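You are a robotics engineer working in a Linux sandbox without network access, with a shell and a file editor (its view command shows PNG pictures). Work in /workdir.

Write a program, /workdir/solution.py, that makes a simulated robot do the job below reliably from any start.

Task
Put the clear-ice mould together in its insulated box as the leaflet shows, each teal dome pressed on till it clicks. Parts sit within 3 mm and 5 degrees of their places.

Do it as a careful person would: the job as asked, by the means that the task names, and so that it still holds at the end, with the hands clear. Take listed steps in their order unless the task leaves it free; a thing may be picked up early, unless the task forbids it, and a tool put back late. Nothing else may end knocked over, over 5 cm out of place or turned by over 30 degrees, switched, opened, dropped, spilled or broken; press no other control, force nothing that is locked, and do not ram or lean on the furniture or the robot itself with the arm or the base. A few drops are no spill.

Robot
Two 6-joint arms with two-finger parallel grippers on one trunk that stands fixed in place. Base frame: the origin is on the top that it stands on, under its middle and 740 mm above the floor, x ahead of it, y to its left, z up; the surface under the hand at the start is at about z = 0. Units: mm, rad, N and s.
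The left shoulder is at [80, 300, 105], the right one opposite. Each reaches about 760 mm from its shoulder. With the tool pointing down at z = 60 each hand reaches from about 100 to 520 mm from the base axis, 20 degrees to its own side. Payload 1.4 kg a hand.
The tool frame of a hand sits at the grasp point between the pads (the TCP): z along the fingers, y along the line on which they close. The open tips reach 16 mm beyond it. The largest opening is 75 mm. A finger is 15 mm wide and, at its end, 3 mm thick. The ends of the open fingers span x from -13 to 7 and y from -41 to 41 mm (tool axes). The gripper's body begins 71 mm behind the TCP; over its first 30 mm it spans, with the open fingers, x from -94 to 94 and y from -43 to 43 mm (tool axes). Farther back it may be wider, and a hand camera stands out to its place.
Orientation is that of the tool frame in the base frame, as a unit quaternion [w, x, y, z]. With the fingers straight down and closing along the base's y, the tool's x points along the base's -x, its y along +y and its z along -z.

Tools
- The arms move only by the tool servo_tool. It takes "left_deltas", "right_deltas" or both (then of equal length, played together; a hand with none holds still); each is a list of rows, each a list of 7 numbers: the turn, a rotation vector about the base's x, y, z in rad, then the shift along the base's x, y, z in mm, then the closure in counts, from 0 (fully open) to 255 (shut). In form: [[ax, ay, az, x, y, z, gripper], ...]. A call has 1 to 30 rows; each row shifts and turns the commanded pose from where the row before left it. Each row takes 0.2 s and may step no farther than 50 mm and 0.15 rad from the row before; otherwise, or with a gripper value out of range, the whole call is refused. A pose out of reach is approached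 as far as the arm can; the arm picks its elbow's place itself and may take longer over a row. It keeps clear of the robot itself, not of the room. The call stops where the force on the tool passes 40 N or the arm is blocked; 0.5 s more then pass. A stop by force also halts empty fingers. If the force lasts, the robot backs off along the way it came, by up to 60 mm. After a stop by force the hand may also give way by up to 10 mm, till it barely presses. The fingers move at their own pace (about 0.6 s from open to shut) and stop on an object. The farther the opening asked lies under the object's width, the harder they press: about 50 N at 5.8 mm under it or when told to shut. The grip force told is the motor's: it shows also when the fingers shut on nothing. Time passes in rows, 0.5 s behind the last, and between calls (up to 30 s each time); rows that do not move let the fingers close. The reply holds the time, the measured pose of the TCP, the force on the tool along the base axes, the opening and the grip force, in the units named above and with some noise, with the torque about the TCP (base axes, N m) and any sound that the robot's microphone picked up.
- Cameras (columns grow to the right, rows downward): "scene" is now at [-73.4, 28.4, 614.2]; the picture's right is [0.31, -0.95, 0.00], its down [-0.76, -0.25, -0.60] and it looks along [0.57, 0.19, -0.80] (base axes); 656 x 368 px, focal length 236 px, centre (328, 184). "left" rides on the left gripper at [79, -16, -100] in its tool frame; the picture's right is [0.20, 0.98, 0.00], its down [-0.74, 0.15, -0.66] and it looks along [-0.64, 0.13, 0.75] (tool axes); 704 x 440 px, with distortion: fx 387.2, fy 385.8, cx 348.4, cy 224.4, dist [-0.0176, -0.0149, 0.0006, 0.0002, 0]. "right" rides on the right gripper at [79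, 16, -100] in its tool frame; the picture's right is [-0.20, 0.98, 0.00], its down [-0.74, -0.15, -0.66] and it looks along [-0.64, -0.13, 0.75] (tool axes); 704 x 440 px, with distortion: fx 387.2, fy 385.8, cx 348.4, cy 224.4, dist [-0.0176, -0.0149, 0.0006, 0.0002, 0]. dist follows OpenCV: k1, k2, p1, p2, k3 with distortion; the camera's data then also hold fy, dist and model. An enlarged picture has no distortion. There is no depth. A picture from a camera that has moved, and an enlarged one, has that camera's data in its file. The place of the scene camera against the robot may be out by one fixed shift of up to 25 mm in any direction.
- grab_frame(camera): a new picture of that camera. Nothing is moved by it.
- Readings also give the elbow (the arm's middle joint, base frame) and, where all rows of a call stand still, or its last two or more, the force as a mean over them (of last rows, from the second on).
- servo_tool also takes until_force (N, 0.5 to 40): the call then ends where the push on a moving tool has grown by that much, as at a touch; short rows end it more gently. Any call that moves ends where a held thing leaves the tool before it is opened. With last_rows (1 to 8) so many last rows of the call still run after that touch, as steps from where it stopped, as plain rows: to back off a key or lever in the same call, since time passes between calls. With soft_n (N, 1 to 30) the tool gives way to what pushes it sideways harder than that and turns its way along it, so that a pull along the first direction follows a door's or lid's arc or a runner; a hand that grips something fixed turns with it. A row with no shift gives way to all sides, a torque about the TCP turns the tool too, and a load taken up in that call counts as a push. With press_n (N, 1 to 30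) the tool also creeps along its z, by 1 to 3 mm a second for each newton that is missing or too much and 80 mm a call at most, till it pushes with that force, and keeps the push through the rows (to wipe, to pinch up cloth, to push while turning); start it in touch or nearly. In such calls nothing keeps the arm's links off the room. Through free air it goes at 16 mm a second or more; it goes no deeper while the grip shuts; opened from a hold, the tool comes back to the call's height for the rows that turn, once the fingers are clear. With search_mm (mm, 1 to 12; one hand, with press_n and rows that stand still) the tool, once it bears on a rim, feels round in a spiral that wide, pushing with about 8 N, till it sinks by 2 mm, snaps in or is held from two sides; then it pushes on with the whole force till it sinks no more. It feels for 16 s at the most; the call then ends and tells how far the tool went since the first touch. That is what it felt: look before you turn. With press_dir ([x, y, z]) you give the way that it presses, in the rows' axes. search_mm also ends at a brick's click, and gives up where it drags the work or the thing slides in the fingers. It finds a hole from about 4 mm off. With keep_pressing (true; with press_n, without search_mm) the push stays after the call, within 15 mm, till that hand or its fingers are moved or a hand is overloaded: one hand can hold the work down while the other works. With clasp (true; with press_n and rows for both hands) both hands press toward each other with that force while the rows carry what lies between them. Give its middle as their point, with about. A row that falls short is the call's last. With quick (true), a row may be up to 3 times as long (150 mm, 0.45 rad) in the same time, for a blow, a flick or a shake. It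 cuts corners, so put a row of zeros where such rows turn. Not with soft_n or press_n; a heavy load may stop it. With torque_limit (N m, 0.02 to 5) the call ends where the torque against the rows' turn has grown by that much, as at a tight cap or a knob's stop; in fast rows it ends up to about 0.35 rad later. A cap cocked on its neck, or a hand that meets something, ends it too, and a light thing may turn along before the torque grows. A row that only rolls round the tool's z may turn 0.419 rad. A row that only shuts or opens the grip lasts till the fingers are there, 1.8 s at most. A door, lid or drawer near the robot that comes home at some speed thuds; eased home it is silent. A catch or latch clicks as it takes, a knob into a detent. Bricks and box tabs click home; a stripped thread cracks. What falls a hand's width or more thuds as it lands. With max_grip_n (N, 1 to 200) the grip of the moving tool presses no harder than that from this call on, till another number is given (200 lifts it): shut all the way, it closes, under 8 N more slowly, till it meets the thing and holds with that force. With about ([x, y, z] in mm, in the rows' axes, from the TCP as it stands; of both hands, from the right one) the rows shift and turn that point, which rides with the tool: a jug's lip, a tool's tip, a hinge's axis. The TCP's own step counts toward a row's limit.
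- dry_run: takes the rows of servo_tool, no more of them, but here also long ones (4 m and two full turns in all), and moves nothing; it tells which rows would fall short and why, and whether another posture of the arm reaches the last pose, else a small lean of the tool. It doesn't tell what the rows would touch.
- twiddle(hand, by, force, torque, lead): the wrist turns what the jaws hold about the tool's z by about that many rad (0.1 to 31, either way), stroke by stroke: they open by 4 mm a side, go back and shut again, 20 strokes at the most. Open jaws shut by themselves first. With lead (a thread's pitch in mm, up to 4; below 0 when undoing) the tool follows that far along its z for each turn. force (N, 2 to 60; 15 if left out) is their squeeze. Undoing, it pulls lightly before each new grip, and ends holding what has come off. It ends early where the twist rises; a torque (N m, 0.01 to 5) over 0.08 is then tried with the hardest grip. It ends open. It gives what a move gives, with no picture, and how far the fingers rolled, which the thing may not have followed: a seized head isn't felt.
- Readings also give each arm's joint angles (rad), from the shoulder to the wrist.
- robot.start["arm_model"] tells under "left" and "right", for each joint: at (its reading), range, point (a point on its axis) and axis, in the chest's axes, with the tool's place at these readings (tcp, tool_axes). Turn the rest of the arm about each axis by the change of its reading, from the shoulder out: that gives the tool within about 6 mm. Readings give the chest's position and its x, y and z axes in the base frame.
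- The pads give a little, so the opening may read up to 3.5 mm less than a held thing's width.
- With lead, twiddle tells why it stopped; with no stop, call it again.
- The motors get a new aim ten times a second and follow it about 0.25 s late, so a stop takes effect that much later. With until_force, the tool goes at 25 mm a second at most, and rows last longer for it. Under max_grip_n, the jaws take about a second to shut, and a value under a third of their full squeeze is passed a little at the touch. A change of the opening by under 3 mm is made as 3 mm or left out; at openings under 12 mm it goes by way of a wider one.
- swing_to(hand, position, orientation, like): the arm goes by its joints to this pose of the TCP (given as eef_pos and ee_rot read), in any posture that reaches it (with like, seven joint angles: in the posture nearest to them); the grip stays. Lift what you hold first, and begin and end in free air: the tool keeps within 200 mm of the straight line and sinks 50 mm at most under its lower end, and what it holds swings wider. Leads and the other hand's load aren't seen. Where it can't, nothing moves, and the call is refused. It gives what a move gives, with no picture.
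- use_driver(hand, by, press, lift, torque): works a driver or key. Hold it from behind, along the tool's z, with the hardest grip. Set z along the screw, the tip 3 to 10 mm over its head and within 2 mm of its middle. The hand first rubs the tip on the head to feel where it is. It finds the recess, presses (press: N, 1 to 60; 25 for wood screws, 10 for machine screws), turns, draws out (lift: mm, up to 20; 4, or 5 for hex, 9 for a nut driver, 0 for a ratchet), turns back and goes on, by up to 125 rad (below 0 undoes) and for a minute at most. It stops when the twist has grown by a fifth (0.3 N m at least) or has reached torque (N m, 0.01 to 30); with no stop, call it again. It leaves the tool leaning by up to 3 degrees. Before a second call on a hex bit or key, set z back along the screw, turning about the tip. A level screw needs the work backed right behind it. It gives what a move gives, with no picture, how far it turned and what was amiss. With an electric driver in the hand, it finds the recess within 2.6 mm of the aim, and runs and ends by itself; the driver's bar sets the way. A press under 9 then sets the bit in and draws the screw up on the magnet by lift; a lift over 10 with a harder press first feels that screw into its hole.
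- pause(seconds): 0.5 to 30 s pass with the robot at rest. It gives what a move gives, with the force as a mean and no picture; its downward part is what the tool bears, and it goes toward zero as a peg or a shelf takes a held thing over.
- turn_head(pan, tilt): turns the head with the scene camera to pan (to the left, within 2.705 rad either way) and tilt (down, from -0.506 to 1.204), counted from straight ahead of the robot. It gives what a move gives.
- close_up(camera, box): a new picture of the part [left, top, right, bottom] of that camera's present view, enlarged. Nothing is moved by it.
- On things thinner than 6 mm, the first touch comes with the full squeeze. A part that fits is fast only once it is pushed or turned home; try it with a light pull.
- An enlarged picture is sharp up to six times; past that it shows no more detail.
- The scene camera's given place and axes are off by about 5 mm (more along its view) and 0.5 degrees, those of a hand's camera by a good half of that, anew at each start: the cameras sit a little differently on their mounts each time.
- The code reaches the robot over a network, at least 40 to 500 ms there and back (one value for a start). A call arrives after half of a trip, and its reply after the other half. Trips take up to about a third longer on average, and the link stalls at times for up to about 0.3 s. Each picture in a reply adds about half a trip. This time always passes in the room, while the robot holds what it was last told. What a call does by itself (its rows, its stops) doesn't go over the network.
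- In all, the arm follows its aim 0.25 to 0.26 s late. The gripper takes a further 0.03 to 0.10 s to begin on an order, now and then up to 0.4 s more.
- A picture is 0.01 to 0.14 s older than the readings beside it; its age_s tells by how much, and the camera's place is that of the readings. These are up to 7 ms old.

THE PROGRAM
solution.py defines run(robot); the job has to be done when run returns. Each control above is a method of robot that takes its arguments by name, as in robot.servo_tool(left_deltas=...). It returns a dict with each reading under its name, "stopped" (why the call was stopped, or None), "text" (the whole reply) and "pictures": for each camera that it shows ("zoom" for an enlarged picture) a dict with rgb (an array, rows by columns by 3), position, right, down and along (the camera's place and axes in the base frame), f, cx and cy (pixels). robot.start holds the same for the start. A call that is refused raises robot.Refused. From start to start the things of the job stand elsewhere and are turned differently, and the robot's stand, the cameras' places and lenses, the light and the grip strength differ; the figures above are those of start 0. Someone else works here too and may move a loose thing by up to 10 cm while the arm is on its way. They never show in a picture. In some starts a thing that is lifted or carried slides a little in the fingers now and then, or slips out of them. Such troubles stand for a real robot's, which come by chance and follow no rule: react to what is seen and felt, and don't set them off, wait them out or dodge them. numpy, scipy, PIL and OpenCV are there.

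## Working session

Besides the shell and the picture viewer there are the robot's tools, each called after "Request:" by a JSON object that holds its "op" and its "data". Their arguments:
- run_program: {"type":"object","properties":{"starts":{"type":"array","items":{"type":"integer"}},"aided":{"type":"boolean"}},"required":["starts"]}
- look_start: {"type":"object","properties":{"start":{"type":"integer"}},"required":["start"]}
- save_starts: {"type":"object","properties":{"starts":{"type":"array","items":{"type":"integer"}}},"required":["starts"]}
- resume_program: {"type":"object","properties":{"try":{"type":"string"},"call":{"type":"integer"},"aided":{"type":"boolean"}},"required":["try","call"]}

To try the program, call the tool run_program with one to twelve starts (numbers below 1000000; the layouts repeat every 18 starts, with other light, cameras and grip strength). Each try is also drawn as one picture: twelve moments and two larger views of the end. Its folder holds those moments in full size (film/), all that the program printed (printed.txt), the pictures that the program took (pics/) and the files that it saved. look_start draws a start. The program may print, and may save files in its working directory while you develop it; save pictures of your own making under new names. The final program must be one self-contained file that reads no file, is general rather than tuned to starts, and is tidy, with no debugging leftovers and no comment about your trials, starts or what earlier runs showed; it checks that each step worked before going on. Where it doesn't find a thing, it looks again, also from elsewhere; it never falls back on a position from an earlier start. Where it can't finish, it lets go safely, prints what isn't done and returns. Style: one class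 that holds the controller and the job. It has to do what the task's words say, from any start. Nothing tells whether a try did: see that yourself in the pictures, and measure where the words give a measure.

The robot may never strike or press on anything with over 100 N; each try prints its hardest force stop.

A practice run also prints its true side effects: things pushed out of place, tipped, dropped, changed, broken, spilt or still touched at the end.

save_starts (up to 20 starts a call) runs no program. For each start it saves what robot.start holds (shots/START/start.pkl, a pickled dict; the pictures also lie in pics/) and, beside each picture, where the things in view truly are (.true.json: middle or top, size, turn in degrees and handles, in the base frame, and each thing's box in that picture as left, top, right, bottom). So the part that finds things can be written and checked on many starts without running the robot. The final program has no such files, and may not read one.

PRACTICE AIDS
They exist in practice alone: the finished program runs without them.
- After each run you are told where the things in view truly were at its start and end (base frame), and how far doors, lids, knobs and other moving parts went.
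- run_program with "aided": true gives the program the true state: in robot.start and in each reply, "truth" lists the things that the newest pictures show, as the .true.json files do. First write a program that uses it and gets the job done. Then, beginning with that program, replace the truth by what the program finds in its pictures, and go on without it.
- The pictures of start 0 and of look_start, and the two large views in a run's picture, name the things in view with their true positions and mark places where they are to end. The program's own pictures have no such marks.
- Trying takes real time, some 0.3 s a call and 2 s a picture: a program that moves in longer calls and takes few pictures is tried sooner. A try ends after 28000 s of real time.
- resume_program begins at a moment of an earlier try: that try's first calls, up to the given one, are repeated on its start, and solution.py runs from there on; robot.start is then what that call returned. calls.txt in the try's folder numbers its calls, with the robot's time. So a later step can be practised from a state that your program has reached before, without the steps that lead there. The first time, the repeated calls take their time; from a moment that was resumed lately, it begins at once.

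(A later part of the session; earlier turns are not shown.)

```bash
cd /workdir; ls; wc -l src/*.py; cat src/a_kin.py
```

```text
dev
pics
runs
shots
solution.py
src
src_v1
start0
  191 src/a_kin.py
  192 src/b_shapes.py
  208 src/c_vision.py
   77 src/d_parts.py
  705 src/e_job.py
 1373 total
"""Puts the clear-ice mould together: long baffles, short baffles, deck, cups, domes and vents.

Every part is found in the pictures, and its edges are fitted to a model of its shape. One Kalman filter holds
the places of the parts together with the errors of the arms and the cameras. Units: mm, rad and N.
"""
from contextlib import suppress
from itertools import permutations
from types import SimpleNamespace as Record

import cv2
import numpy as np
from scipy.spatial import ConvexHull
from scipy.spatial.transform import Rotation

X, Y, Z = np.eye(3)


# ---------------------------------------------------------------- poses

def rot(vector):
    vector = np.asarray(vector, float)
    angle, K = norm(vector)[..., None, None] / np.pi, np.cross(np.eye(3), vector[..., None, :])
    return np.eye(3) + np.sinc(angle) * K + np.sinc(angle / 2) ** 2 / 2 * K @ K


def spin(axis, angle):
    return rot(np.multiply.outer(angle, axis))


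def rotvec(T):
    return Rotation.from_matrix(T[:3, :3]).as_rotvec()


def pose(R=np.eye(3), p=(0, 0, 0)):
    T = np.zeros(np.broadcast_shapes(np.shape(R)[:-2], np.shape(p)[:-1]) + (4, 4))
    T[..., :3, :3], T[..., :3, 3], T[..., 3, 3] = R, p, 1
    return T


def shift(p):
    return pose(p=p)


def twist(x):
    return pose(rot(x[:3]), x[3:])


def inv(T):
    return np.linalg.inv(T)


def apply(T, points):
    return np.asarray(points, float) @ np.swapaxes(T[..., :3, :3], -1, -2) + (T[..., None, :3, 3] if T.ndim > 2 else T[:3, 3])


def adjoint(T):
    R = T[:3, :3]
    return np.block([[R, np.zeros((3, 3))], [np.cross(T[:3, 3], R.T).T, R]])


def norm(v):
    return np.linalg.norm(v, axis=-1)


def unit(v):
    return np.asarray(v, float) / np.maximum(norm(v), 1e-9)[..., None]


def ortho(M):
    u, _, vt = np.linalg.svd(M)
    return u @ vt


def smooth(s):
    s = np.clip(s, 0, 1)
    return s * s * (3 - 2 * s)


def heading(T):
    return np.arctan2(T[1, 0], T[0, 0])


def lean(T):
    return np.arccos(np.clip(T[2, 2], -1, 1))


# ---------------------------------------------------------------- the arms

DOWN = np.diag([-1., 1, -1])
SIDE = {'left': 1, 'right': -1}
JOINT_ZERO = np.array([0, 0, 1, 1, 1, 0]) * np.pi / 2
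JOINT_SIGN = {'left': np.array([-1, 1, 1, 1, 1, 1]), 'right': np.array([1, 1, 1, 1, -1, -1])}
JOINT_AXES = np.array([Z, Y, Y, Y, X, Z])
LINKS = np.array([[20, 0, 105], [0, 0, 264], [245, 0, 60], [0, 0, -74], [0, 0, 0], [-44, 0, -166.3]])
PAD = np.array([0, 0, 11.])                                     # where the pads take hold, in the tool's frame
STIFFNESS = np.array([80e3, 80e3, 80e3, 10e3, 10e3, 10e3])      # N mm / rad
FRICTION = np.array([5.5, 6, 14, 12, 11, 9]) / 1000             # rad that a joint trails its command,
LOAD_FRICTION = np.array([0, 1.7, 0, 0, 0, 0]) / 1000           # and more for each N m that it bears
DROOP = np.array([0, -3, -3, 0, 0, 0]) / 1000


def other_hand(hand):
    return 'left' if hand == 'right' else 'right'


def camera_mount(hand):
    k = SIDE[hand]
    return pose(ortho([[.2026 * k, -.7384, -.6432], [.9793, .153 * k, .1328 * k], [0, -.6568, .7541]]), (78.7, -16.3 * k, -100))


def shoulder(hand):
    return np.array([60., 300 * SIDE[hand], 0])


def forward(hand, q):
    """The tool's pose, and a point on each joint's axis and that axis, for one posture or many."""
    R, p, points, axes = np.eye(3), shoulder(hand) + np.zeros(q.shape[:-1] + (1,)), [], []
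    for j in range(6):
        R = R @ spin(JOINT_AXES[j], q[..., j])
        points.append(p)
        axes.append(R @ JOINT_AXES[j])
        p = p + R @ LINKS[j]
    return pose(R @ DOWN, p), np.stack(points, -2), np.stack(axes, -2)


def inverse(hand, T):
    """The joint angles for one tool pose or many; the elbow is straight where it is out of reach."""
    R = T[..., :3, :3] @ DOWN
    wrist = T[..., :3, 3] - R @ LINKS[5] - shoulder(hand)
    pan = np.arctan2(wrist[..., 1], wrist[..., 0])
    M = spin(Z, -pan) @ R
    pitch = np.arctan2(M[..., 0, 2], M[..., 2, 2])
    out = norm(wrist[..., :2]) - LINKS[3, 2] * np.sin(pitch) - LINKS[0, 0]
    up = wrist[..., 2] - LINKS[3, 2] * np.cos(pitch) - LINKS[0, 2]
    upper, fore = norm(LINKS[1:3])
    bend = np.arccos(np.clip((out ** 2 + up ** 2 - upper ** 2 - fore ** 2) / (2 * upper * fore), -1, 1))
    lift = np.arctan2(out, up) - np.arctan2(fore * np.sin(bend), upper + fore * np.cos(bend))
    elbow = bend - np.arctan2(LINKS[2, 0], LINKS[2, 2])
    return np.stack([pan, lift, elbow, pitch - lift - elbow, -np.arcsin(np.clip(M[..., 1, 2], -1, 1)),
                     np.arctan2(M[..., 1, 0], M[..., 1, 1])], -1)


def tool_turn(azimuth, tilt):
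    """Fingers down, then tilted to point toward the azimuth; they close along a level line."""
    return spin(Z, azimuth) @ spin(Y, -np.asarray(tilt)) @ DOWN


def gravity_load(T, points, axes):
    """The torque of the arm's weight on each joint, in N m."""
    centres = np.concatenate([(points[..., 1:3, :] + points[..., 2:4, :]) / 2, points[..., 4:5, :], apply(T, [(0, 0, -110)])], -2)
    weights = np.triu(np.ones((6, 4)), -1) * [12, 10, 5, 9] / 1000
    levers = weights @ centres - weights.sum(1)[:, None] * points
    return (np.cross(levers, -Z) * axes).sum(-1)


def wrist_reach(hand, q):
    return ((forward(hand, q)[1][..., 4, :] - shoulder(hand)) * (spin(Z, q[..., 0]) @ X)).sum(-1)


def raised(hand, q, height):
    """The posture with the tool raised by the shoulder joint alone."""
    return q - np.multiply.outer(height / norm(forward(hand, q)[0][..., :2, 3] - forward(hand, q)[1][..., 1, :2]), np.eye(6)[1])


def yielding(hand, q, force):
    """How far the joints' command has to lie beyond the posture for the pads to push with this force."""
    T, points, axes = forward(hand, q)
    return np.cross(axes, apply(T, [PAD]) - points) @ force / STIFFNESS


def hardest_press(hand, q):
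    """The downward force from which on the command would lie so far off that the arm counts as blocked."""
    give = forward(hand, q + yielding(hand, q, -20 * Z))[0][..., :3, 3] - forward(hand, q)[0][..., :3, 3]
    return 20 * 138 / norm(give)


def hand_spheres(hand, gap):
    """The gripper as spheres: centre in the tool's frame, radius, and the clearance that it would like."""
    edges = [(5.7, 0, 16), (5.7, 2.6, 16), (-5.5, 0, 15.6), (-5.5, 2.6, 15.6), (5.8, 5, 2), (-18, 0, 1.4), (-18, 4, 1.4),
             (5.9, 0, -11.6), (5.9, 7.5, -11.6), (-30, 8, -16), (6.2, 12, -24), (6, 0, -30), (6, 18, -38), (-47, 0, -39), (-47, 20, -39)]
    fingers = [(x, k * (gap / 2 + y), z, .5, 2.5) for x, y, z in edges for k in (-1, 1)]
    roots = [(x, k * (gap / 2 + 18), -63, 17, 8) for x in (-6, -36, -66) for k in (-1, 1)]
    body = [(x, y, -96, 30, 12) for x in (-15, -70) for y in (-20, 20)] + [(-44, 0, -130, 42, 12), (-44, 0, -170, 46, 12)]
    camera = [(x, y * SIDE[hand], z, 10, 12) for x, z in ((90, -94), (101, -106), (68, -112), (38, -100)) for y in (-33, -16, 1)]
    return np.array(fingers + roots + body + camera)


def link_spheres(points):
    """The centres of spheres of 42 mm along the upper arm (the first four), the forearm and the wrist."""
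    return np.stack([points[..., j, :] * (1 - t) + points[..., j + 1, :] * t for j in (1, 2) for t in (.25, .5, .75, 1)]
                    + [points[..., 4, :]], -2)
```

```bash
cd /workdir; cat src/b_shapes.py src/c_vision.py
```

```text
# ---------------------------------------------------------------- shapes
# An edge is a point, its tangent and the normals of the two faces that meet there. A solid is a set of half-spaces.
# The tone tells whether a shape is stronger (1) or weaker (-1) in its colour than what lies behind it, or either (0).

def line(a, b, n1, n2, step=3.):
    d = np.subtract(b, a, dtype=float)
    n = max(1, int(norm(d) / step + .537))
    edges = np.tile([a, unit(d), unit(n1), unit(n2)], (n, 1, 1))
    edges[:, 0] += np.outer((np.arange(n) + .5) / n, d)
    return edges


def circle(n):
    return spin(Z, (np.arange(n) + .3) * 2 * np.pi / n) @ X


def ring(centre, r, n1, n2):
    out = circle(int(24 + r // 10 * 16))
    return np.stack([centre + r * out, np.cross(Z, out), unit(n1[0] * out + n1[1] * Z), unit(n2[0] * out + n2[1] * Z)], 1)


def prism(profile, axes, low, high, step=3.):
    """The edges of a counter-clockwise profile in the first two axes, drawn out along the third."""
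    basis = np.eye(3)[list(axes)]
    d = np.roll(profile, -1, 0) - profile
    normals, p, w = np.c_[d[:, 1], -d[:, 0]] @ basis[:2], profile @ basis[:2], basis[2]
    edges = []
    for i in range(len(p)):
        edges += [line(p[i] + h * w, p[(i + 1) % len(p)] + h * w, normals[i], n, step) for h, n in ((low, -w), (high, w))]
        if d[i - 1, 0] * d[i, 1] > d[i - 1, 1] * d[i, 0]:
            edges.append(line(p[i] + low * w, p[i] + high * w, normals[i - 1], normals[i], step))
    return np.concatenate(edges)


def hull(points):
    planes = ConvexHull(points).equations
    return planes[np.unique(planes.round(4), axis=0, return_index=True)[1]]


def corners(xs, ys, zs):
    return np.array([(x, y, z) for x in xs for y in ys for z in zs], float)


def block(xs, ys, zs):
    return hull(corners(xs, ys, zs))


def drum(*profile):
    return hull(np.concatenate([(r - .15) * circle(20) + z * Z for r, z in profile]))


def shape(colour, tone, edges, solids, lathe=np.zeros((0, 4))):
    tones = np.concatenate([np.full(len(e), t) for e, t in zip(edges, np.broadcast_to(tone, len(edges)))])
    return Record(colour=colour, tones=tones, edges=np.concatenate(edges), solids=solids, lathe=lathe)


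def turned_shape(colour, profile, solids):
    """A body of revolution, from its (radius, height) profile, which runs up the outside."""
    p = np.array(profile, float)
    d = np.diff(p, axis=0)
    normals = unit(np.c_[d[:, 1], -d[:, 0]])
    rings = [ring(p[i, 1] * Z, p[i, 0], normals[i - 1], normals[i])
             for i in range(1, len(d)) if d[i - 1, 0] * d[i, 1] > d[i - 1, 1] * d[i, 0]]
    lathe = [(*(p[i] + t * d[i]), *normals[i]) for i in range(len(d)) if normals[i, 0] > .1
             for t in np.arange(.8, norm(d[i]), 1.5) / norm(d[i])]
    return shape(colour, 1, rings, solids, np.array(lathe))


def box_shape(length=135.54, width=67.57, height=77.1, bevel=4.4, wall=17.74, rib=3.27, depth=7.73, top=70.6):
    rim, solids, guides = [], [], []
    for u, v, a, b in ((X, Y, length, width), (-X, Y, length, width), (Y, X, width, length), (-Y, X, width, length)):
        for inset, z, n in ((0, height - bevel, u), (bevel, height, Z)):
            rim.append(line(u * (a - inset) - v * (b - inset) + z * Z, u * (a - inset) + v * (b - inset) + z * Z, n, u + Z, 4))
        section = ((a, 0, 0), (a, 0, height - bevel), (a - bevel, bevel, height), (a - wall + bevel, bevel, height),
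                   (a - wall + .8, 0, height - bevel), (a - wall + .8, 0, 0))
        solids.append(hull([u * p + k * v * (b - q) + z * Z for k in (-1, 1) for p, q, z in section]))
    for i, j, _ in corners((-1, 1), (-1, 1), (0,)):
        rim.append(line((i * length, j * width, 8), (i * length, j * width, height - bevel - 2), i * X, j * Y, 4))
    section = np.array([(2.5, 15), (2.5 + rib, 15), (2.5 + rib, top), (1.44 + rib, top), (2.5, top - 3.9)])
    for end, row, k in corners((-1, 1), (-31, 31), (-1, 1)):
        ends = sorted((end * (length - wall - depth), end * (length - wall)))
        profile = (section * (k, 1) + (row, 0))[::int(k)]
        edges = prism(profile, (1, 2, 0), *ends, 2)
        guides.append(edges[edges[:, 0, 2] > 23])
        solids.append(hull([(x, *p) for p in profile for x in ends]))
    return shape('light', [-1] * len(rim) + [1] * len(guides), rim + guides, solids)


def baffle_shape(colour, tone, length, pitch, slotted_top, gap=2.55, bevel=1.4, mouth=1.5, depth=28.8):
    slot = [(gap + mouth, 56), (gap, 56 - mouth), (gap, 56 - depth)]
    slot += [(-x, z) for x, z in slot[::-1]]
    end = [(length - bevel, 0), (length, bevel), (length, 56 - bevel), (length - bevel, 56)]
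    profile = np.array(end + [(c + x, z) for c in (pitch, -pitch) for x, z in slot] + [(-x, z) for x, z in end[::-1]])
    spans = ((-length, -pitch - gap), (gap - pitch, pitch - gap), (pitch + gap, length))
    solids = [block((a + .2, b - .2), (-2, 2), (1, 55)) for a, b in spans]
    solids.append(block((-length, length), (-2, 2), (1, 56 - depth) if slotted_top else (depth, 55)))
    if not slotted_top:
        profile = (profile * (1, -1) + (0, 56))[::-1]
    return shape(colour, tone, [prism(profile, (0, 2, 1), -2, 2, 2.5)], solids)


def deck_shape(length=117., width=48.85, pitch=78.08, r=27.6, tab=15.5, inner=41.42, outer=45.57, top=26.):
    plate = prism(np.array([(-length, -width), (length, -width), (length, width), (-length, width)]), (0, 1, 2), 0, 6)
    holes = [ring(k * pitch * X + 6 * Z, r, (0, 1), (-1, 0)) for k in (-1, 0, 1)]
    sides = ((inner, outer), (-outer, -inner))
    tabs = [prism(np.array([(-tab, a), (tab, a), (tab, b), (-tab, b)]), (0, 1, 2), 6, top, 2) for a, b in sides]
    return shape('light', 0, [e[e[:, 0, 2] > 5.9] for e in (plate, *holes)] + [e[e[:, 0, 2] > 7] for e in tabs],
                 [block((-tab, tab), side, (6, top)) for side in sides] + [block((-length, length), (-width, width), (0, 6))])


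def cup_shape():
    bowl = [(15.6, 0), (21.45, 4), (26, 10), (30, 18.8), (30, 28)]
    return turned_shape('blue', [(0, 0), *bowl, (25.66, 28), (25.66, 32), (24.1, 32), (23, 24)], [drum(*bowl), drum((25.66, 28), (25.66, 32))])


def dome_shape():
    cap = [(29.9, 0), (29.9, 11), (27.7, 16), (23.9, 21), (18.3, 26), (9, 29.5)]
    return turned_shape('teal', [(0, 0), *cap, (9, 36), (5.15, 36), (4.8, 33)], [drum(*cap), drum((9, 29.5), (9, 36))])


def vent_shape():
    stem = [(2.6, 0), (3.7, 1.8), (3.7, 10.9)]
    return turned_shape('yellow', [(0, 0), *stem, (9, 10.9), (9, 25), (7.54, 25), (7.54, 16)], [drum((9, 10.9), (9, 25))])


FINGER_INNER = np.array([[4.93, 0, 15.69], [-5.49, 0, 15.6], [-18.05, 0, 1.42], [-46.85, 0, -39.28]])
FINGER_OUTER = np.array([[5.72, 2.59, 16.03], [5.85, 7.45, -11.62], [6.17, 12.2, -23.67], [6., 24.77, -53.23]])


def finger(gap, k, points):
    return (points + gap / 2 * Y) * (1, k, 1)


def finger_shape(gap):
    edges = []
    for k in (-1, 1):
        inner, outer = finger(gap, k, FINGER_INNER), finger(gap, k, FINGER_OUTER)
        edges += [line(.88 * a + .12 * b, .12 * a + .88 * b, -k * Y, np.cross(Y, b - a), norm(b - a) / 13) for a, b in zip(inner, inner[1:])]
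        edges += [line(.85 * a + .15 * b, .15 * a + .85 * b, X, (-.6, k, 0), norm(b - a) / 14) for a, b in zip(outer, outer[1:])]
    return shape('light', -1, edges, [])


def gripper_solids(gap):
    """What hides things of the gripper, a little on the large side, in the tool's frame."""
    tip = np.r_[FINGER_INNER[:3], FINGER_OUTER[:2], [[5.8, 0, -11.6], [-6, 3, 16], [-25, 6, -8]]]
    root = np.r_[FINGER_INNER[2:], FINGER_OUTER[1:], [[6, 0, -11.6], [6, 0, -64], [8, 34, -64], [-50, 20, -42], [-80, 0, -64], [-80, 30, -64]]]
    grow = corners((-.8, .8), (-.5, .8), (-.8, .8))
    solids = [hull(finger(gap, k, (points[:, None] + grow).reshape(-1, 3))) for k in (-1, 1) for points in (tip, root)]
    return solids + [block((-90, 10), (-48, 48), (-105, -60))]


def moved(T, solids):
    back = inv(T)
    return [planes @ back for planes in solids]


def hidden(points, eye, solids):
    out = np.zeros(len(points), bool)
    for planes in solids:
        a, b = points @ planes[:, :3].T + planes[:, 3], planes[:, :3] @ eye + planes[:, 3]
        with np.errstate(all='ignore'):
            t = a / (a - b)
        enter, leave = np.where((a > 0) & (b <= 0), t, 0).max(1), np.where((a <= 0) & (b > 0), t, 1).min(1)
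        out |= (enter < leave) & ~((a > 0) & (b > 0)).any(1)
    return out


def outline(form, eye, up):
    """The silhouette of a shape, and the creases round its bright top faces, as seen from the eye."""
    P, D, N1, N2 = form.edges.transpose(1, 0, 2)
    view = unit(eye - P)
    f1, f2 = (N1 * view).sum(1), (N2 * view).sum(1)
    crease = (f1 > 0) & (f2 > 0)
    first = np.where(crease, N1 @ up > N2 @ up, f1 > 0)[:, None]
    face, other = np.where(first, N1, N2), np.where(first, N2, N1)
    inward = np.cross(face, D)
    inward *= -np.sign((inward * other).sum(1))[:, None]
    top = face @ up > .6
    seen = np.where(crease, (form.tones >= 0) & top & ((face - other) @ up > .6) & ((face * view).sum(1) > .08),
                    np.maximum(f1, f2) > .03)
    tone = np.where(crease | top & (form.tones == 0), 1, form.tones)

    r, z, nr, nz = np.tile(form.lathe, (2, 1)).T
    cosine = (nr * r - nz * (eye[2] - z)) / (nr * norm(eye[:2]) + 1e-9)
    a = np.arctan2(eye[1], eye[0]) + np.repeat([1, -1], len(form.lathe)) * np.arccos(np.clip(cosine, -1, 1))
    Q, N = np.c_[r * np.cos(a), r * np.sin(a), z], np.c_[nr * np.cos(a), nr * np.sin(a), nz]
    seen = np.r_[seen, np.abs(cosine) < .98]
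    seen[seen] = ~hidden(np.r_[P + .3 * (N1 + N2), Q + .6 * N][seen], eye, form.solids)
    return Record(points=np.r_[P, Q], along=np.r_[D, unit(np.cross(N, eye - Q))], inward=np.r_[inward, -N], seen=seen,
                  crease=np.r_[crease, np.zeros(len(Q), bool)], tone=np.r_[tone, np.ones(len(Q))])


# ---------------------------------------------------------------- pictures

COLOURS = {'light': (.33, .34, .33), 'teal': (-1, .6, .4), 'blue': (-1, 0, 1), 'yellow': (-.3, 1.2, -1.2), 'orange': (1.3, -1.6, 0)}


def picture(camera, data):
    axes = ortho(np.array([data['right'], data['down'], data['along']], float).T)
    return Record(camera=camera, rgb=data['rgb'], size=np.array(data['rgb'].shape[1::-1]), told=pose(axes, data['position']),
                  f=np.array([data['f'], data.get('fy', data['f'])]), centre=np.array([data['cx'], data['cy']]) - .5,
                  dist=np.array(data.get('dist', np.zeros(5))), planes={})


def plane(pic, colour):
    if colour not in pic.planes:
        pic.planes[colour] = cv2.GaussianBlur(pic.rgb.astype(np.float32) @ np.float32(COLOURS[colour]), (0, 0), .7)
    return pic.planes[colour]


def project(pic, points):
    x, y = np.moveaxis(points[..., :2] / np.maximum(points[..., 2:], 1), -1, 0)
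    k1, k2, p1, p2, _ = pic.dist
    r2 = np.minimum(x * x + y * y, 2)
    gain = 1 + k1 * r2 + k2 * r2 * r2
    bent = np.stack([x * gain + 2 * p1 * x * y + p2 * (r2 + 2 * x * x), y * gain + p1 * (r2 + 2 * y * y) + 2 * p2 * x * y], -1)
    return bent * pic.f + pic.centre


def in_view(pic, points, border=3):
    uv = project(pic, points)
    return (points[..., 2] > 20) & (uv > border).all(-1) & (uv < pic.size - 1 - border).all(-1)


def sample(image, uv):
    uv = uv.astype(np.float32)
    return cv2.remap(image, uv[..., 0], uv[..., 1], cv2.INTER_LINEAR, borderMode=cv2.BORDER_REPLICATE)


def trace(pic, form, T, cover):
    """The visible outline of a shape whose pose in the camera is T, thinned out evenly in the picture."""
    o = outline(form, inv(T)[:3, 3], pic.told[2, :3] @ T[:3, :3])
    C = apply(T, o.points)
    uv = project(pic, C)
    step = project(pic, apply(T, o.points + .2 * o.along)) - uv
    normal = unit(np.c_[step[:, 1], -step[:, 0]])
    normal *= -np.sign((normal * (project(pic, apply(T, o.points + .2 * o.inward)) - uv)).sum(1))[:, None]
    seen = o.seen & in_view(pic, C) & (norm(step) * C[:, 2] > .03 * pic.f[0])
    seen[seen] = ~hidden(C[seen], np.zeros(3), cover)
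    i = np.flatnonzero(seen)
    i = i[np.sort(np.unique(np.c_[uv[i] // 3, np.round(normal[i] * 1.2)], axis=0, return_index=True)[1])]
    return Record(index=i, points=o.points[i], uv=uv[i], normal=normal[i], tone=o.tone[i],
                  colour=np.where(o.crease[i], 'light', form.colour), sigma=np.hypot(.45, .12 * pic.f[0] / C[i, 2]))


def find_edges(pic, t, reach):
    """Adds to a trace the three best edges across each of its points."""
    offsets = np.arange(-reach - 1, reach + 1.01, .5)
    slope = np.zeros((len(t.uv), len(offsets)), np.float32)
    for colour in set(t.colour):
        k = t.colour == colour
        normal = t.normal[k, None]
        for side, way, _ in corners((-1.2, 0, 1.2), (-1, 1), (0,)):
            at = t.uv[k, None] + side * normal[..., ::-1] * (-1, 1) + (offsets + .6 * way)[:, None] * normal
            slope[k] -= way / 3.6 * sample(plane(pic, colour), at)
    slope = np.where(t.tone[:, None] == 0, np.abs(slope), slope * t.tone[:, None])
    a, b, c = slope[:, :-2], slope[:, 1:-1], slope[:, 2:]
    peak = np.where((b >= a) & (b > c) & (b > 1.6), b, 0)
    peak[peak < .2 * peak.max(1, keepdims=True)] = 0
    best = np.argsort(-peak, 1)[:, :3]
    t.strength, skew, curve = (np.take_along_axis(m, best, 1) for m in (peak, a - c, a - 2 * b + c))
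    t.found = offsets[1:-1][best] + .25 * skew / np.minimum(curve, -1e-6) * (t.strength > 0)


def misfit(pic, t, T, soft):
    """How far each point lies from its edge (px), its weight, and the derivative by a twist of the shape."""
    C = apply(T, t.points)
    error = ((project(pic, C) - t.uv) * t.normal).sum(1)[:, None] - t.found
    scale = np.hypot(soft, 2 * t.sigma)
    best = (np.sqrt(t.strength) / (1 + (error / scale[:, None]) ** 2)).argmax(1)[:, None]
    error, strength = (np.take_along_axis(m, best, 1)[:, 0] for m in (error, t.strength))
    weight = np.minimum(strength / 5, 1) / (1 + (1.6 * error / scale) ** 2) ** 2 / (t.sigma ** 2 + soft ** 2 / 4)
    t.hit = (strength > 0) & (np.abs(error) < 2.2 * t.sigma)
    m = t.normal * pic.f / C[:, 2:]
    G = np.c_[m, -(m * C[:, :2]).sum(1) / C[:, 2]] @ T[:3, :3]
    return error, weight, np.c_[np.cross(t.points, G), G]


def point_motion(pic, T, points, root):
    """How the points move in the picture with each of the twists in root."""
    uv = project(pic, apply(T, points))
    return np.stack([project(pic, apply(T @ twist(.01 * x), points)) - uv for x in root.T], -1) / .01


def coarse_guesses(pic, t, motion, count):
    """The best of many trial poses, laid out along the ways in which the outline is least certain."""
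    across = (motion * t.normal[..., None]).sum(1)
    _, spread, ways = np.linalg.svd(motion.reshape(-1, 6) / np.sqrt(len(across)), full_matrices=False)
    cell = max(2., spread[0] / 7, (spread[:3].prod() / 60) ** (1 / 3))
    grids = [np.arange(-n, n + 1) * cell / s for s in spread[:4] for n in [int(3.3 * s / cell)]]
    trials = np.stack(np.meshgrid(*grids), -1).reshape(-1, 4)
    trials = trials[norm(trials) < 3.4] @ ways[:4]
    keep = np.arange(0, len(across), len(across) // 140 + 1)
    score = np.zeros(len(trials))
    for colour in set(t.colour[keep]):
        k = keep[t.colour[keep] == colour]
        image = cv2.GaussianBlur(plane(pic, colour), (0, 0), .45 * cell)
        slopes = np.dstack([cv2.Sobel(image, -1, 1, 0), cv2.Sobel(image, -1, 0, 1)]) * cell / 16
        at = t.uv[k, None] + np.einsum('pij,tj->pti', motion[k], trials)
        g = np.concatenate([sample(slopes, at[:, i:i + 20000]) for i in range(0, len(trials), 20000)], 1)
        size = norm(g)
        agree = -(g * t.normal[k, None]).sum(-1) / (size + 1e-6)
        agree = np.where(t.tone[k, None] == 0, np.abs(agree), np.maximum(agree * t.tone[k, None], 0))
        score += (agree ** 6 * size / (size + 4) * ((at > 0) & (at < pic.size)).all(-1)).sum(0)
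    score *= 1 - .012 * norm(trials) ** 2
    guesses = []
    for _ in range(count):
        guesses.append(trials[score.argmax()])
        score[norm((trials - guesses[-1]) @ ways.T * spread) < 2.5 * cell] = 0
    return guesses, cell


def fit_outline(pic, form, T, covariance, cover):
    """Fits the pose T of a shape in the camera to the picture. The prior is the covariance of a twist of the shape.

    Returns the twist and its covariance in units of the prior's root, with the share of the outline that was found.
    """
    root = np.linalg.cholesky(covariance)
    t = trace(pic, form, T, cover)
    if len(t.uv) < 12:
        return None
    motion = point_motion(pic, T, t.points, root)
    doubt = np.sqrt((motion ** 2).sum() / len(t.uv))
    gain = max(1, np.sqrt(pic.f[0] / 400))
    guesses, first = [np.zeros(6)], 3 * doubt + 3
    if doubt > 2.5:
        guesses, cell = coarse_guesses(pic, t, motion, 3)
        first = 2.5 * cell + 2
    fits = []
    for u in guesses:
        for reach in [r for r in (first, first / 2) if r > 5 * gain] + [4 * gain, 2.5 * gain]:
            t = trace(pic, form, T @ twist(root @ u), cover)
            if len(t.uv) < 12:
                break
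            find_edges(pic, t, reach)
            for soft in reach * np.array([.6, .45, .3, .2, .1]) * (reach > 3 * gain):
                error, weight, J = misfit(pic, t, T @ twist(root @ u), soft)
                J, weight = J @ root, weight * min(.3, 50 / len(weight))
                information = np.eye(6) + J.T @ (weight[:, None] * J)
                u = u - np.linalg.solve(information, u + J.T @ (weight * error))
        else:
            fits.append(Record(u=u, covariance=inv(information), root=root, share=t.hit.mean(), hits=t.hit.sum(), trace=t))
    return max(fits, key=lambda fit: fit.hits * fit.share * (1 - .015 * fit.u @ fit.u), default=None)


def likeness(pic, tint):
    """How much each pixel has of a tint, log(red / green) + i log(blue / green). The tint 0 is white."""
    logs = np.log(pic.rgb.astype(np.float32) + 8)
    chroma = logs[..., 0] - logs[..., 1] + 1j * (logs[..., 2] - logs[..., 1])
    grey = (np.abs(chroma) < .15) & (pic.rgb[..., 1] > 70)
    grey.flat[0] = True
    chroma -= chroma[grey].mean()
    if tint == 0:
        return np.clip((logs[..., 1] - np.median(logs[..., 1][grey]) - .15) / .25, 0, 1) * np.exp(-(np.abs(chroma) / .2) ** 2)
    ratio = chroma / tint
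    return np.clip(np.minimum(ratio.real / .3 - 1, 5.5 - ratio.real / .4), 0, 1) * np.exp(-(ratio.imag * abs(tint) / .13) ** 2)


def outside(xy, a, b, r):
    """The distance from a rectangle with the half sizes a and b, grown by r."""
    dx, dy = np.abs(xy[..., 0]) - a, np.abs(xy[..., 1]) - b
    return np.hypot(np.maximum(dx, 0), np.maximum(dy, 0)) + np.minimum(np.maximum(dx, dy), 0) - r


def clearance(points, blocks):
    """The distance from the nearest of some upright blocks: rows of x, y, yaw, half length, half width, radius and top."""
    clear = np.full(points.shape[:-1], np.inf)
    for x, y, yaw, a, b, r, top in blocks:
        aside, above = outside((points[..., :2] - (x, y)) @ spin(Z, yaw)[:2, :2], a, b, r), points[..., 2] - top
        clear = np.minimum(clear, np.hypot(np.maximum(aside, 0), np.maximum(above, 0)) + np.minimum(np.maximum(aside, above), 0))
    return clear


def blobs(pic, camera, kind, count):
    """The likeliest poses of things of a kind, from their colour and size in a plan view. Their y points toward the robot."""
    cell = 3.
    grid = np.stack(np.meshgrid(np.arange(-60, 780, cell), np.arange(-640, 840, cell), [kind.foot + kind.middle]), -1)[:, :, 0]
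    points = apply(inv(camera), grid)
    plan = sample(likeness(pic, kind.tint).astype(np.float32), project(pic, points)) * in_view(pic, points)
    a, b, r = kind.footprint
    n = int((np.hypot(a, b) + r + kind.blur + 12) / cell)
    patch = np.stack(np.meshgrid(*[np.arange(-n, n + 1) * cell] * 2), -1)
    yaws = np.arange(0, np.pi, np.pi / 30) if a else [0.]
    scores = []
    for yaw in yaws:
        local = patch @ spin(Z, yaw)[:2, :2]
        d = outside(local, a, b, r)
        hole = np.any([norm(local - (x, 0)) < 25 for x in kind.holes] + [np.zeros(d.shape, bool)], 0)
        inner, outer = (d < 1.5) & ~hole, (d > kind.blur) & (d < kind.blur + 12) | hole
        scores.append(cv2.filter2D(plan, -1, np.float32(inner / inner.sum() - outer / outer.sum()), borderType=cv2.BORDER_CONSTANT))
    score, turn = np.max(scores, 0), np.argmax(scores, 0)
    found = []
    while len(found) < count and score.max() > .15:
        i = np.unravel_index(score.argmax(), score.shape)
        R = spin(Z, yaws[turn[i]])
        found.append(pose(R @ spin(Z, np.pi * (R[:, 1] @ grid[i] > 0)), (*grid[i][:2], kind.foot)))
        score[norm(grid - grid[i]) < .8 * a + 1.5 * r + 10] = 0
    return found
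```

```bash
cd /workdir; cat src/d_parts.py
```

```text
# ---------------------------------------------------------------- the parts

HOLE_PITCH = 78.08


def grips(*points, turns=(0,), tilts=(-30, 50)):
    """The tool's poses in a part's frame for a hold at these points."""
    return np.concatenate([pose(tool_turn(turn, np.radians(np.arange(*tilts, 3))), p) @ shift(-PAD) for p in points for turn in turns])


def lying(middle, height, angle):
    """A round part tipped over by an angle toward eight sides, with its middle at this height."""
    return list(pose(spin(Z, np.arange(8) * np.pi / 4) @ spin(Y, np.radians(angle)), height * Z) @ shift(-middle * Z))


def kind(name, form, footprint, height, bulk=None, **more):
    """The footprint is (half length, half width, radius); the bulk is a list of (x, y, *footprint, top)."""
    rounded = footprint[0] == 0
    turns = pose(spin(Z, np.arange(0, 2 * np.pi, np.pi / (15 if rounded else 1))))
    plain = dict(count=3 if rounded else 1, sought=(7, .25 if rounded else .05), least=.7, foot=0, middle=height / 2, blur=8, holes=(),
                 fallen=[], squeeze=200, slack=.7)
    return Record(name=name, form=form, footprint=footprint, height=height, round=rounded, turns=turns,
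                  bulk=np.array(bulk or [(0, 0, *footprint, height)], float), **{**plain, **more})


def extent(kind, margin):
    """Points round a part, in its frame."""
    a, b, r = kind.footprint
    return corners(np.linspace(-1, 1, int(a / 20) + 2) * (a + r + margin), np.array([-1, 1]) * (b + r + margin), (0, kind.height))


def baffle_at(height, slant=0):
    return pose(spin(X, -np.radians(slant)), height * Z)


def deck_at(aside, height, slanted):
    """The deck with the lower edge of one corner at this height, and pushed toward that corner by so much."""
    corner = np.array([117, 48.85, 0])
    return shift(corner + (aside, aside, height)) @ pose(rot(np.radians((-4, 1.5, 0)) * slanted)) @ shift(-corner)


def backed(tools, back, upright=False):
    """The tool's poses drawn back, either straight up or halfway between that and along the fingers."""
    return shift(back * (Z if upright else unit(Z - tools[..., :3, 2]))) @ tools


# foot: its height as it is stored; width: between the pads; opening, release: of the fingers to take it and to let go;
# route: its poses on the way in, against the seat, each with the height from which it is lined up and sunk there.
BOX = kind('box', box_shape(), (135.5, 67.6, 0), 77.1, tint=-.17 + .16j, blur=30, sought=(15, .07),
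           bulk=[(0, k * 58.7, 135.5, 8.9, 0, 77.1) for k in (-1, 1)] + [(k * 126.6, 0, 8.9, 67.6, 0, 77.1) for k in (-1, 1)])
LONG = kind('long baffle', baffle_shape('light', 0, 117, 39.1, True), (117, 2, 0), 56, foot=6, count=2, sought=(2, .015), least=.8,
            grips=grips((0, 0, 42), (-20, 0, 42), (20, 0, 42), (60, 0, 42)), width=4, opening=26, release=14,
            route=[(baffle_at(52, 4.5), 14), (baffle_at(26, 1.5), 0), (baffle_at(0), 0)])
SHORT = kind('short baffle', baffle_shape('orange', 1, 49, 31, False), (49, 2, 0), 56, foot=6, count=2, sought=(14, .15), middle=38, tint=.85 - 1.05j, blur=30,
             grips=grips((0, 0, 43), (15, 0, 43)), width=4, opening=26, release=16,
             route=[(baffle_at(53), 13), (baffle_at(22), 11), (baffle_at(0), 0)])
DECK = kind('deck', deck_shape(), (117, 48.9, 0), 26, middle=6, tint=0, blur=3, holes=(-HOLE_PITCH, 0, HOLE_PITCH),
            bulk=[(0, 0, 117, 48.9, 0, 6)] + [(0, k * 43.5, 15.5, 2.1, 0, 26) for k in (-1, 1)],
            grips=grips((0, 43.5, 17), turns=(0, np.pi)), width=4.1, opening=26, release=16, slack=.8,
            route=[(deck_at(-2, 1, 1), 11), (deck_at(6, 1, 1), 0), (deck_at(5, 0, 0), 0)])
CUP = kind('cup', cup_shape(), (0, 0, 30), 32, middle=24, tint=-.8 + .5j,
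           grips=grips((0, 0, 25.5)), width=60, opening=75, release=67, route=[(shift(2.5 * Z), 14)], slack=.9, squeeze=25)
DOME = kind('dome', dome_shape(), (0, 0, 30), 36, middle=13, tint=-.79 - .07j,
            bulk=[(0, 0, 0, 0, 30, 18), (0, 0, 0, 0, 22, 28), (0, 0, 0, 0, 9, 36)],
            grips=grips((0, 0, 11)), width=60, opening=75, release=67, route=[(shift(2 * Z), 11)], slack=.6)
VENT = kind('vent', vent_shape(), (0, 0, 9), 25, middle=19, tint=.22 - 1.2j, fallen=lying(19, 9, 90),
            grips=grips((0, 0, 19), tilts=(-120, 121)), width=18, opening=40, release=32, route=[(shift(0 * Z), 17)], slack=.5, squeeze=20)

# The leaflet's steps: what goes in, what carries it, and its seats on each of those.
STEPS = [(LONG, BOX, [shift((0, k * 31, 16)) for k in (-1, 1)]),
         (SHORT, BOX, [pose(spin(Z, np.pi / 2), (k * 39.1, 0, 16)) for k in (-1, 1)]),
         (DECK, BOX, [shift((0, 0, 72))]),
         (CUP, DECK, [shift((x, 0, -13)) for x in DECK.holes]),
         (DOME, CUP, [shift((0, 0, 28))]),
         (VENT, DOME, [shift((0, 0, 25.1))])]
```

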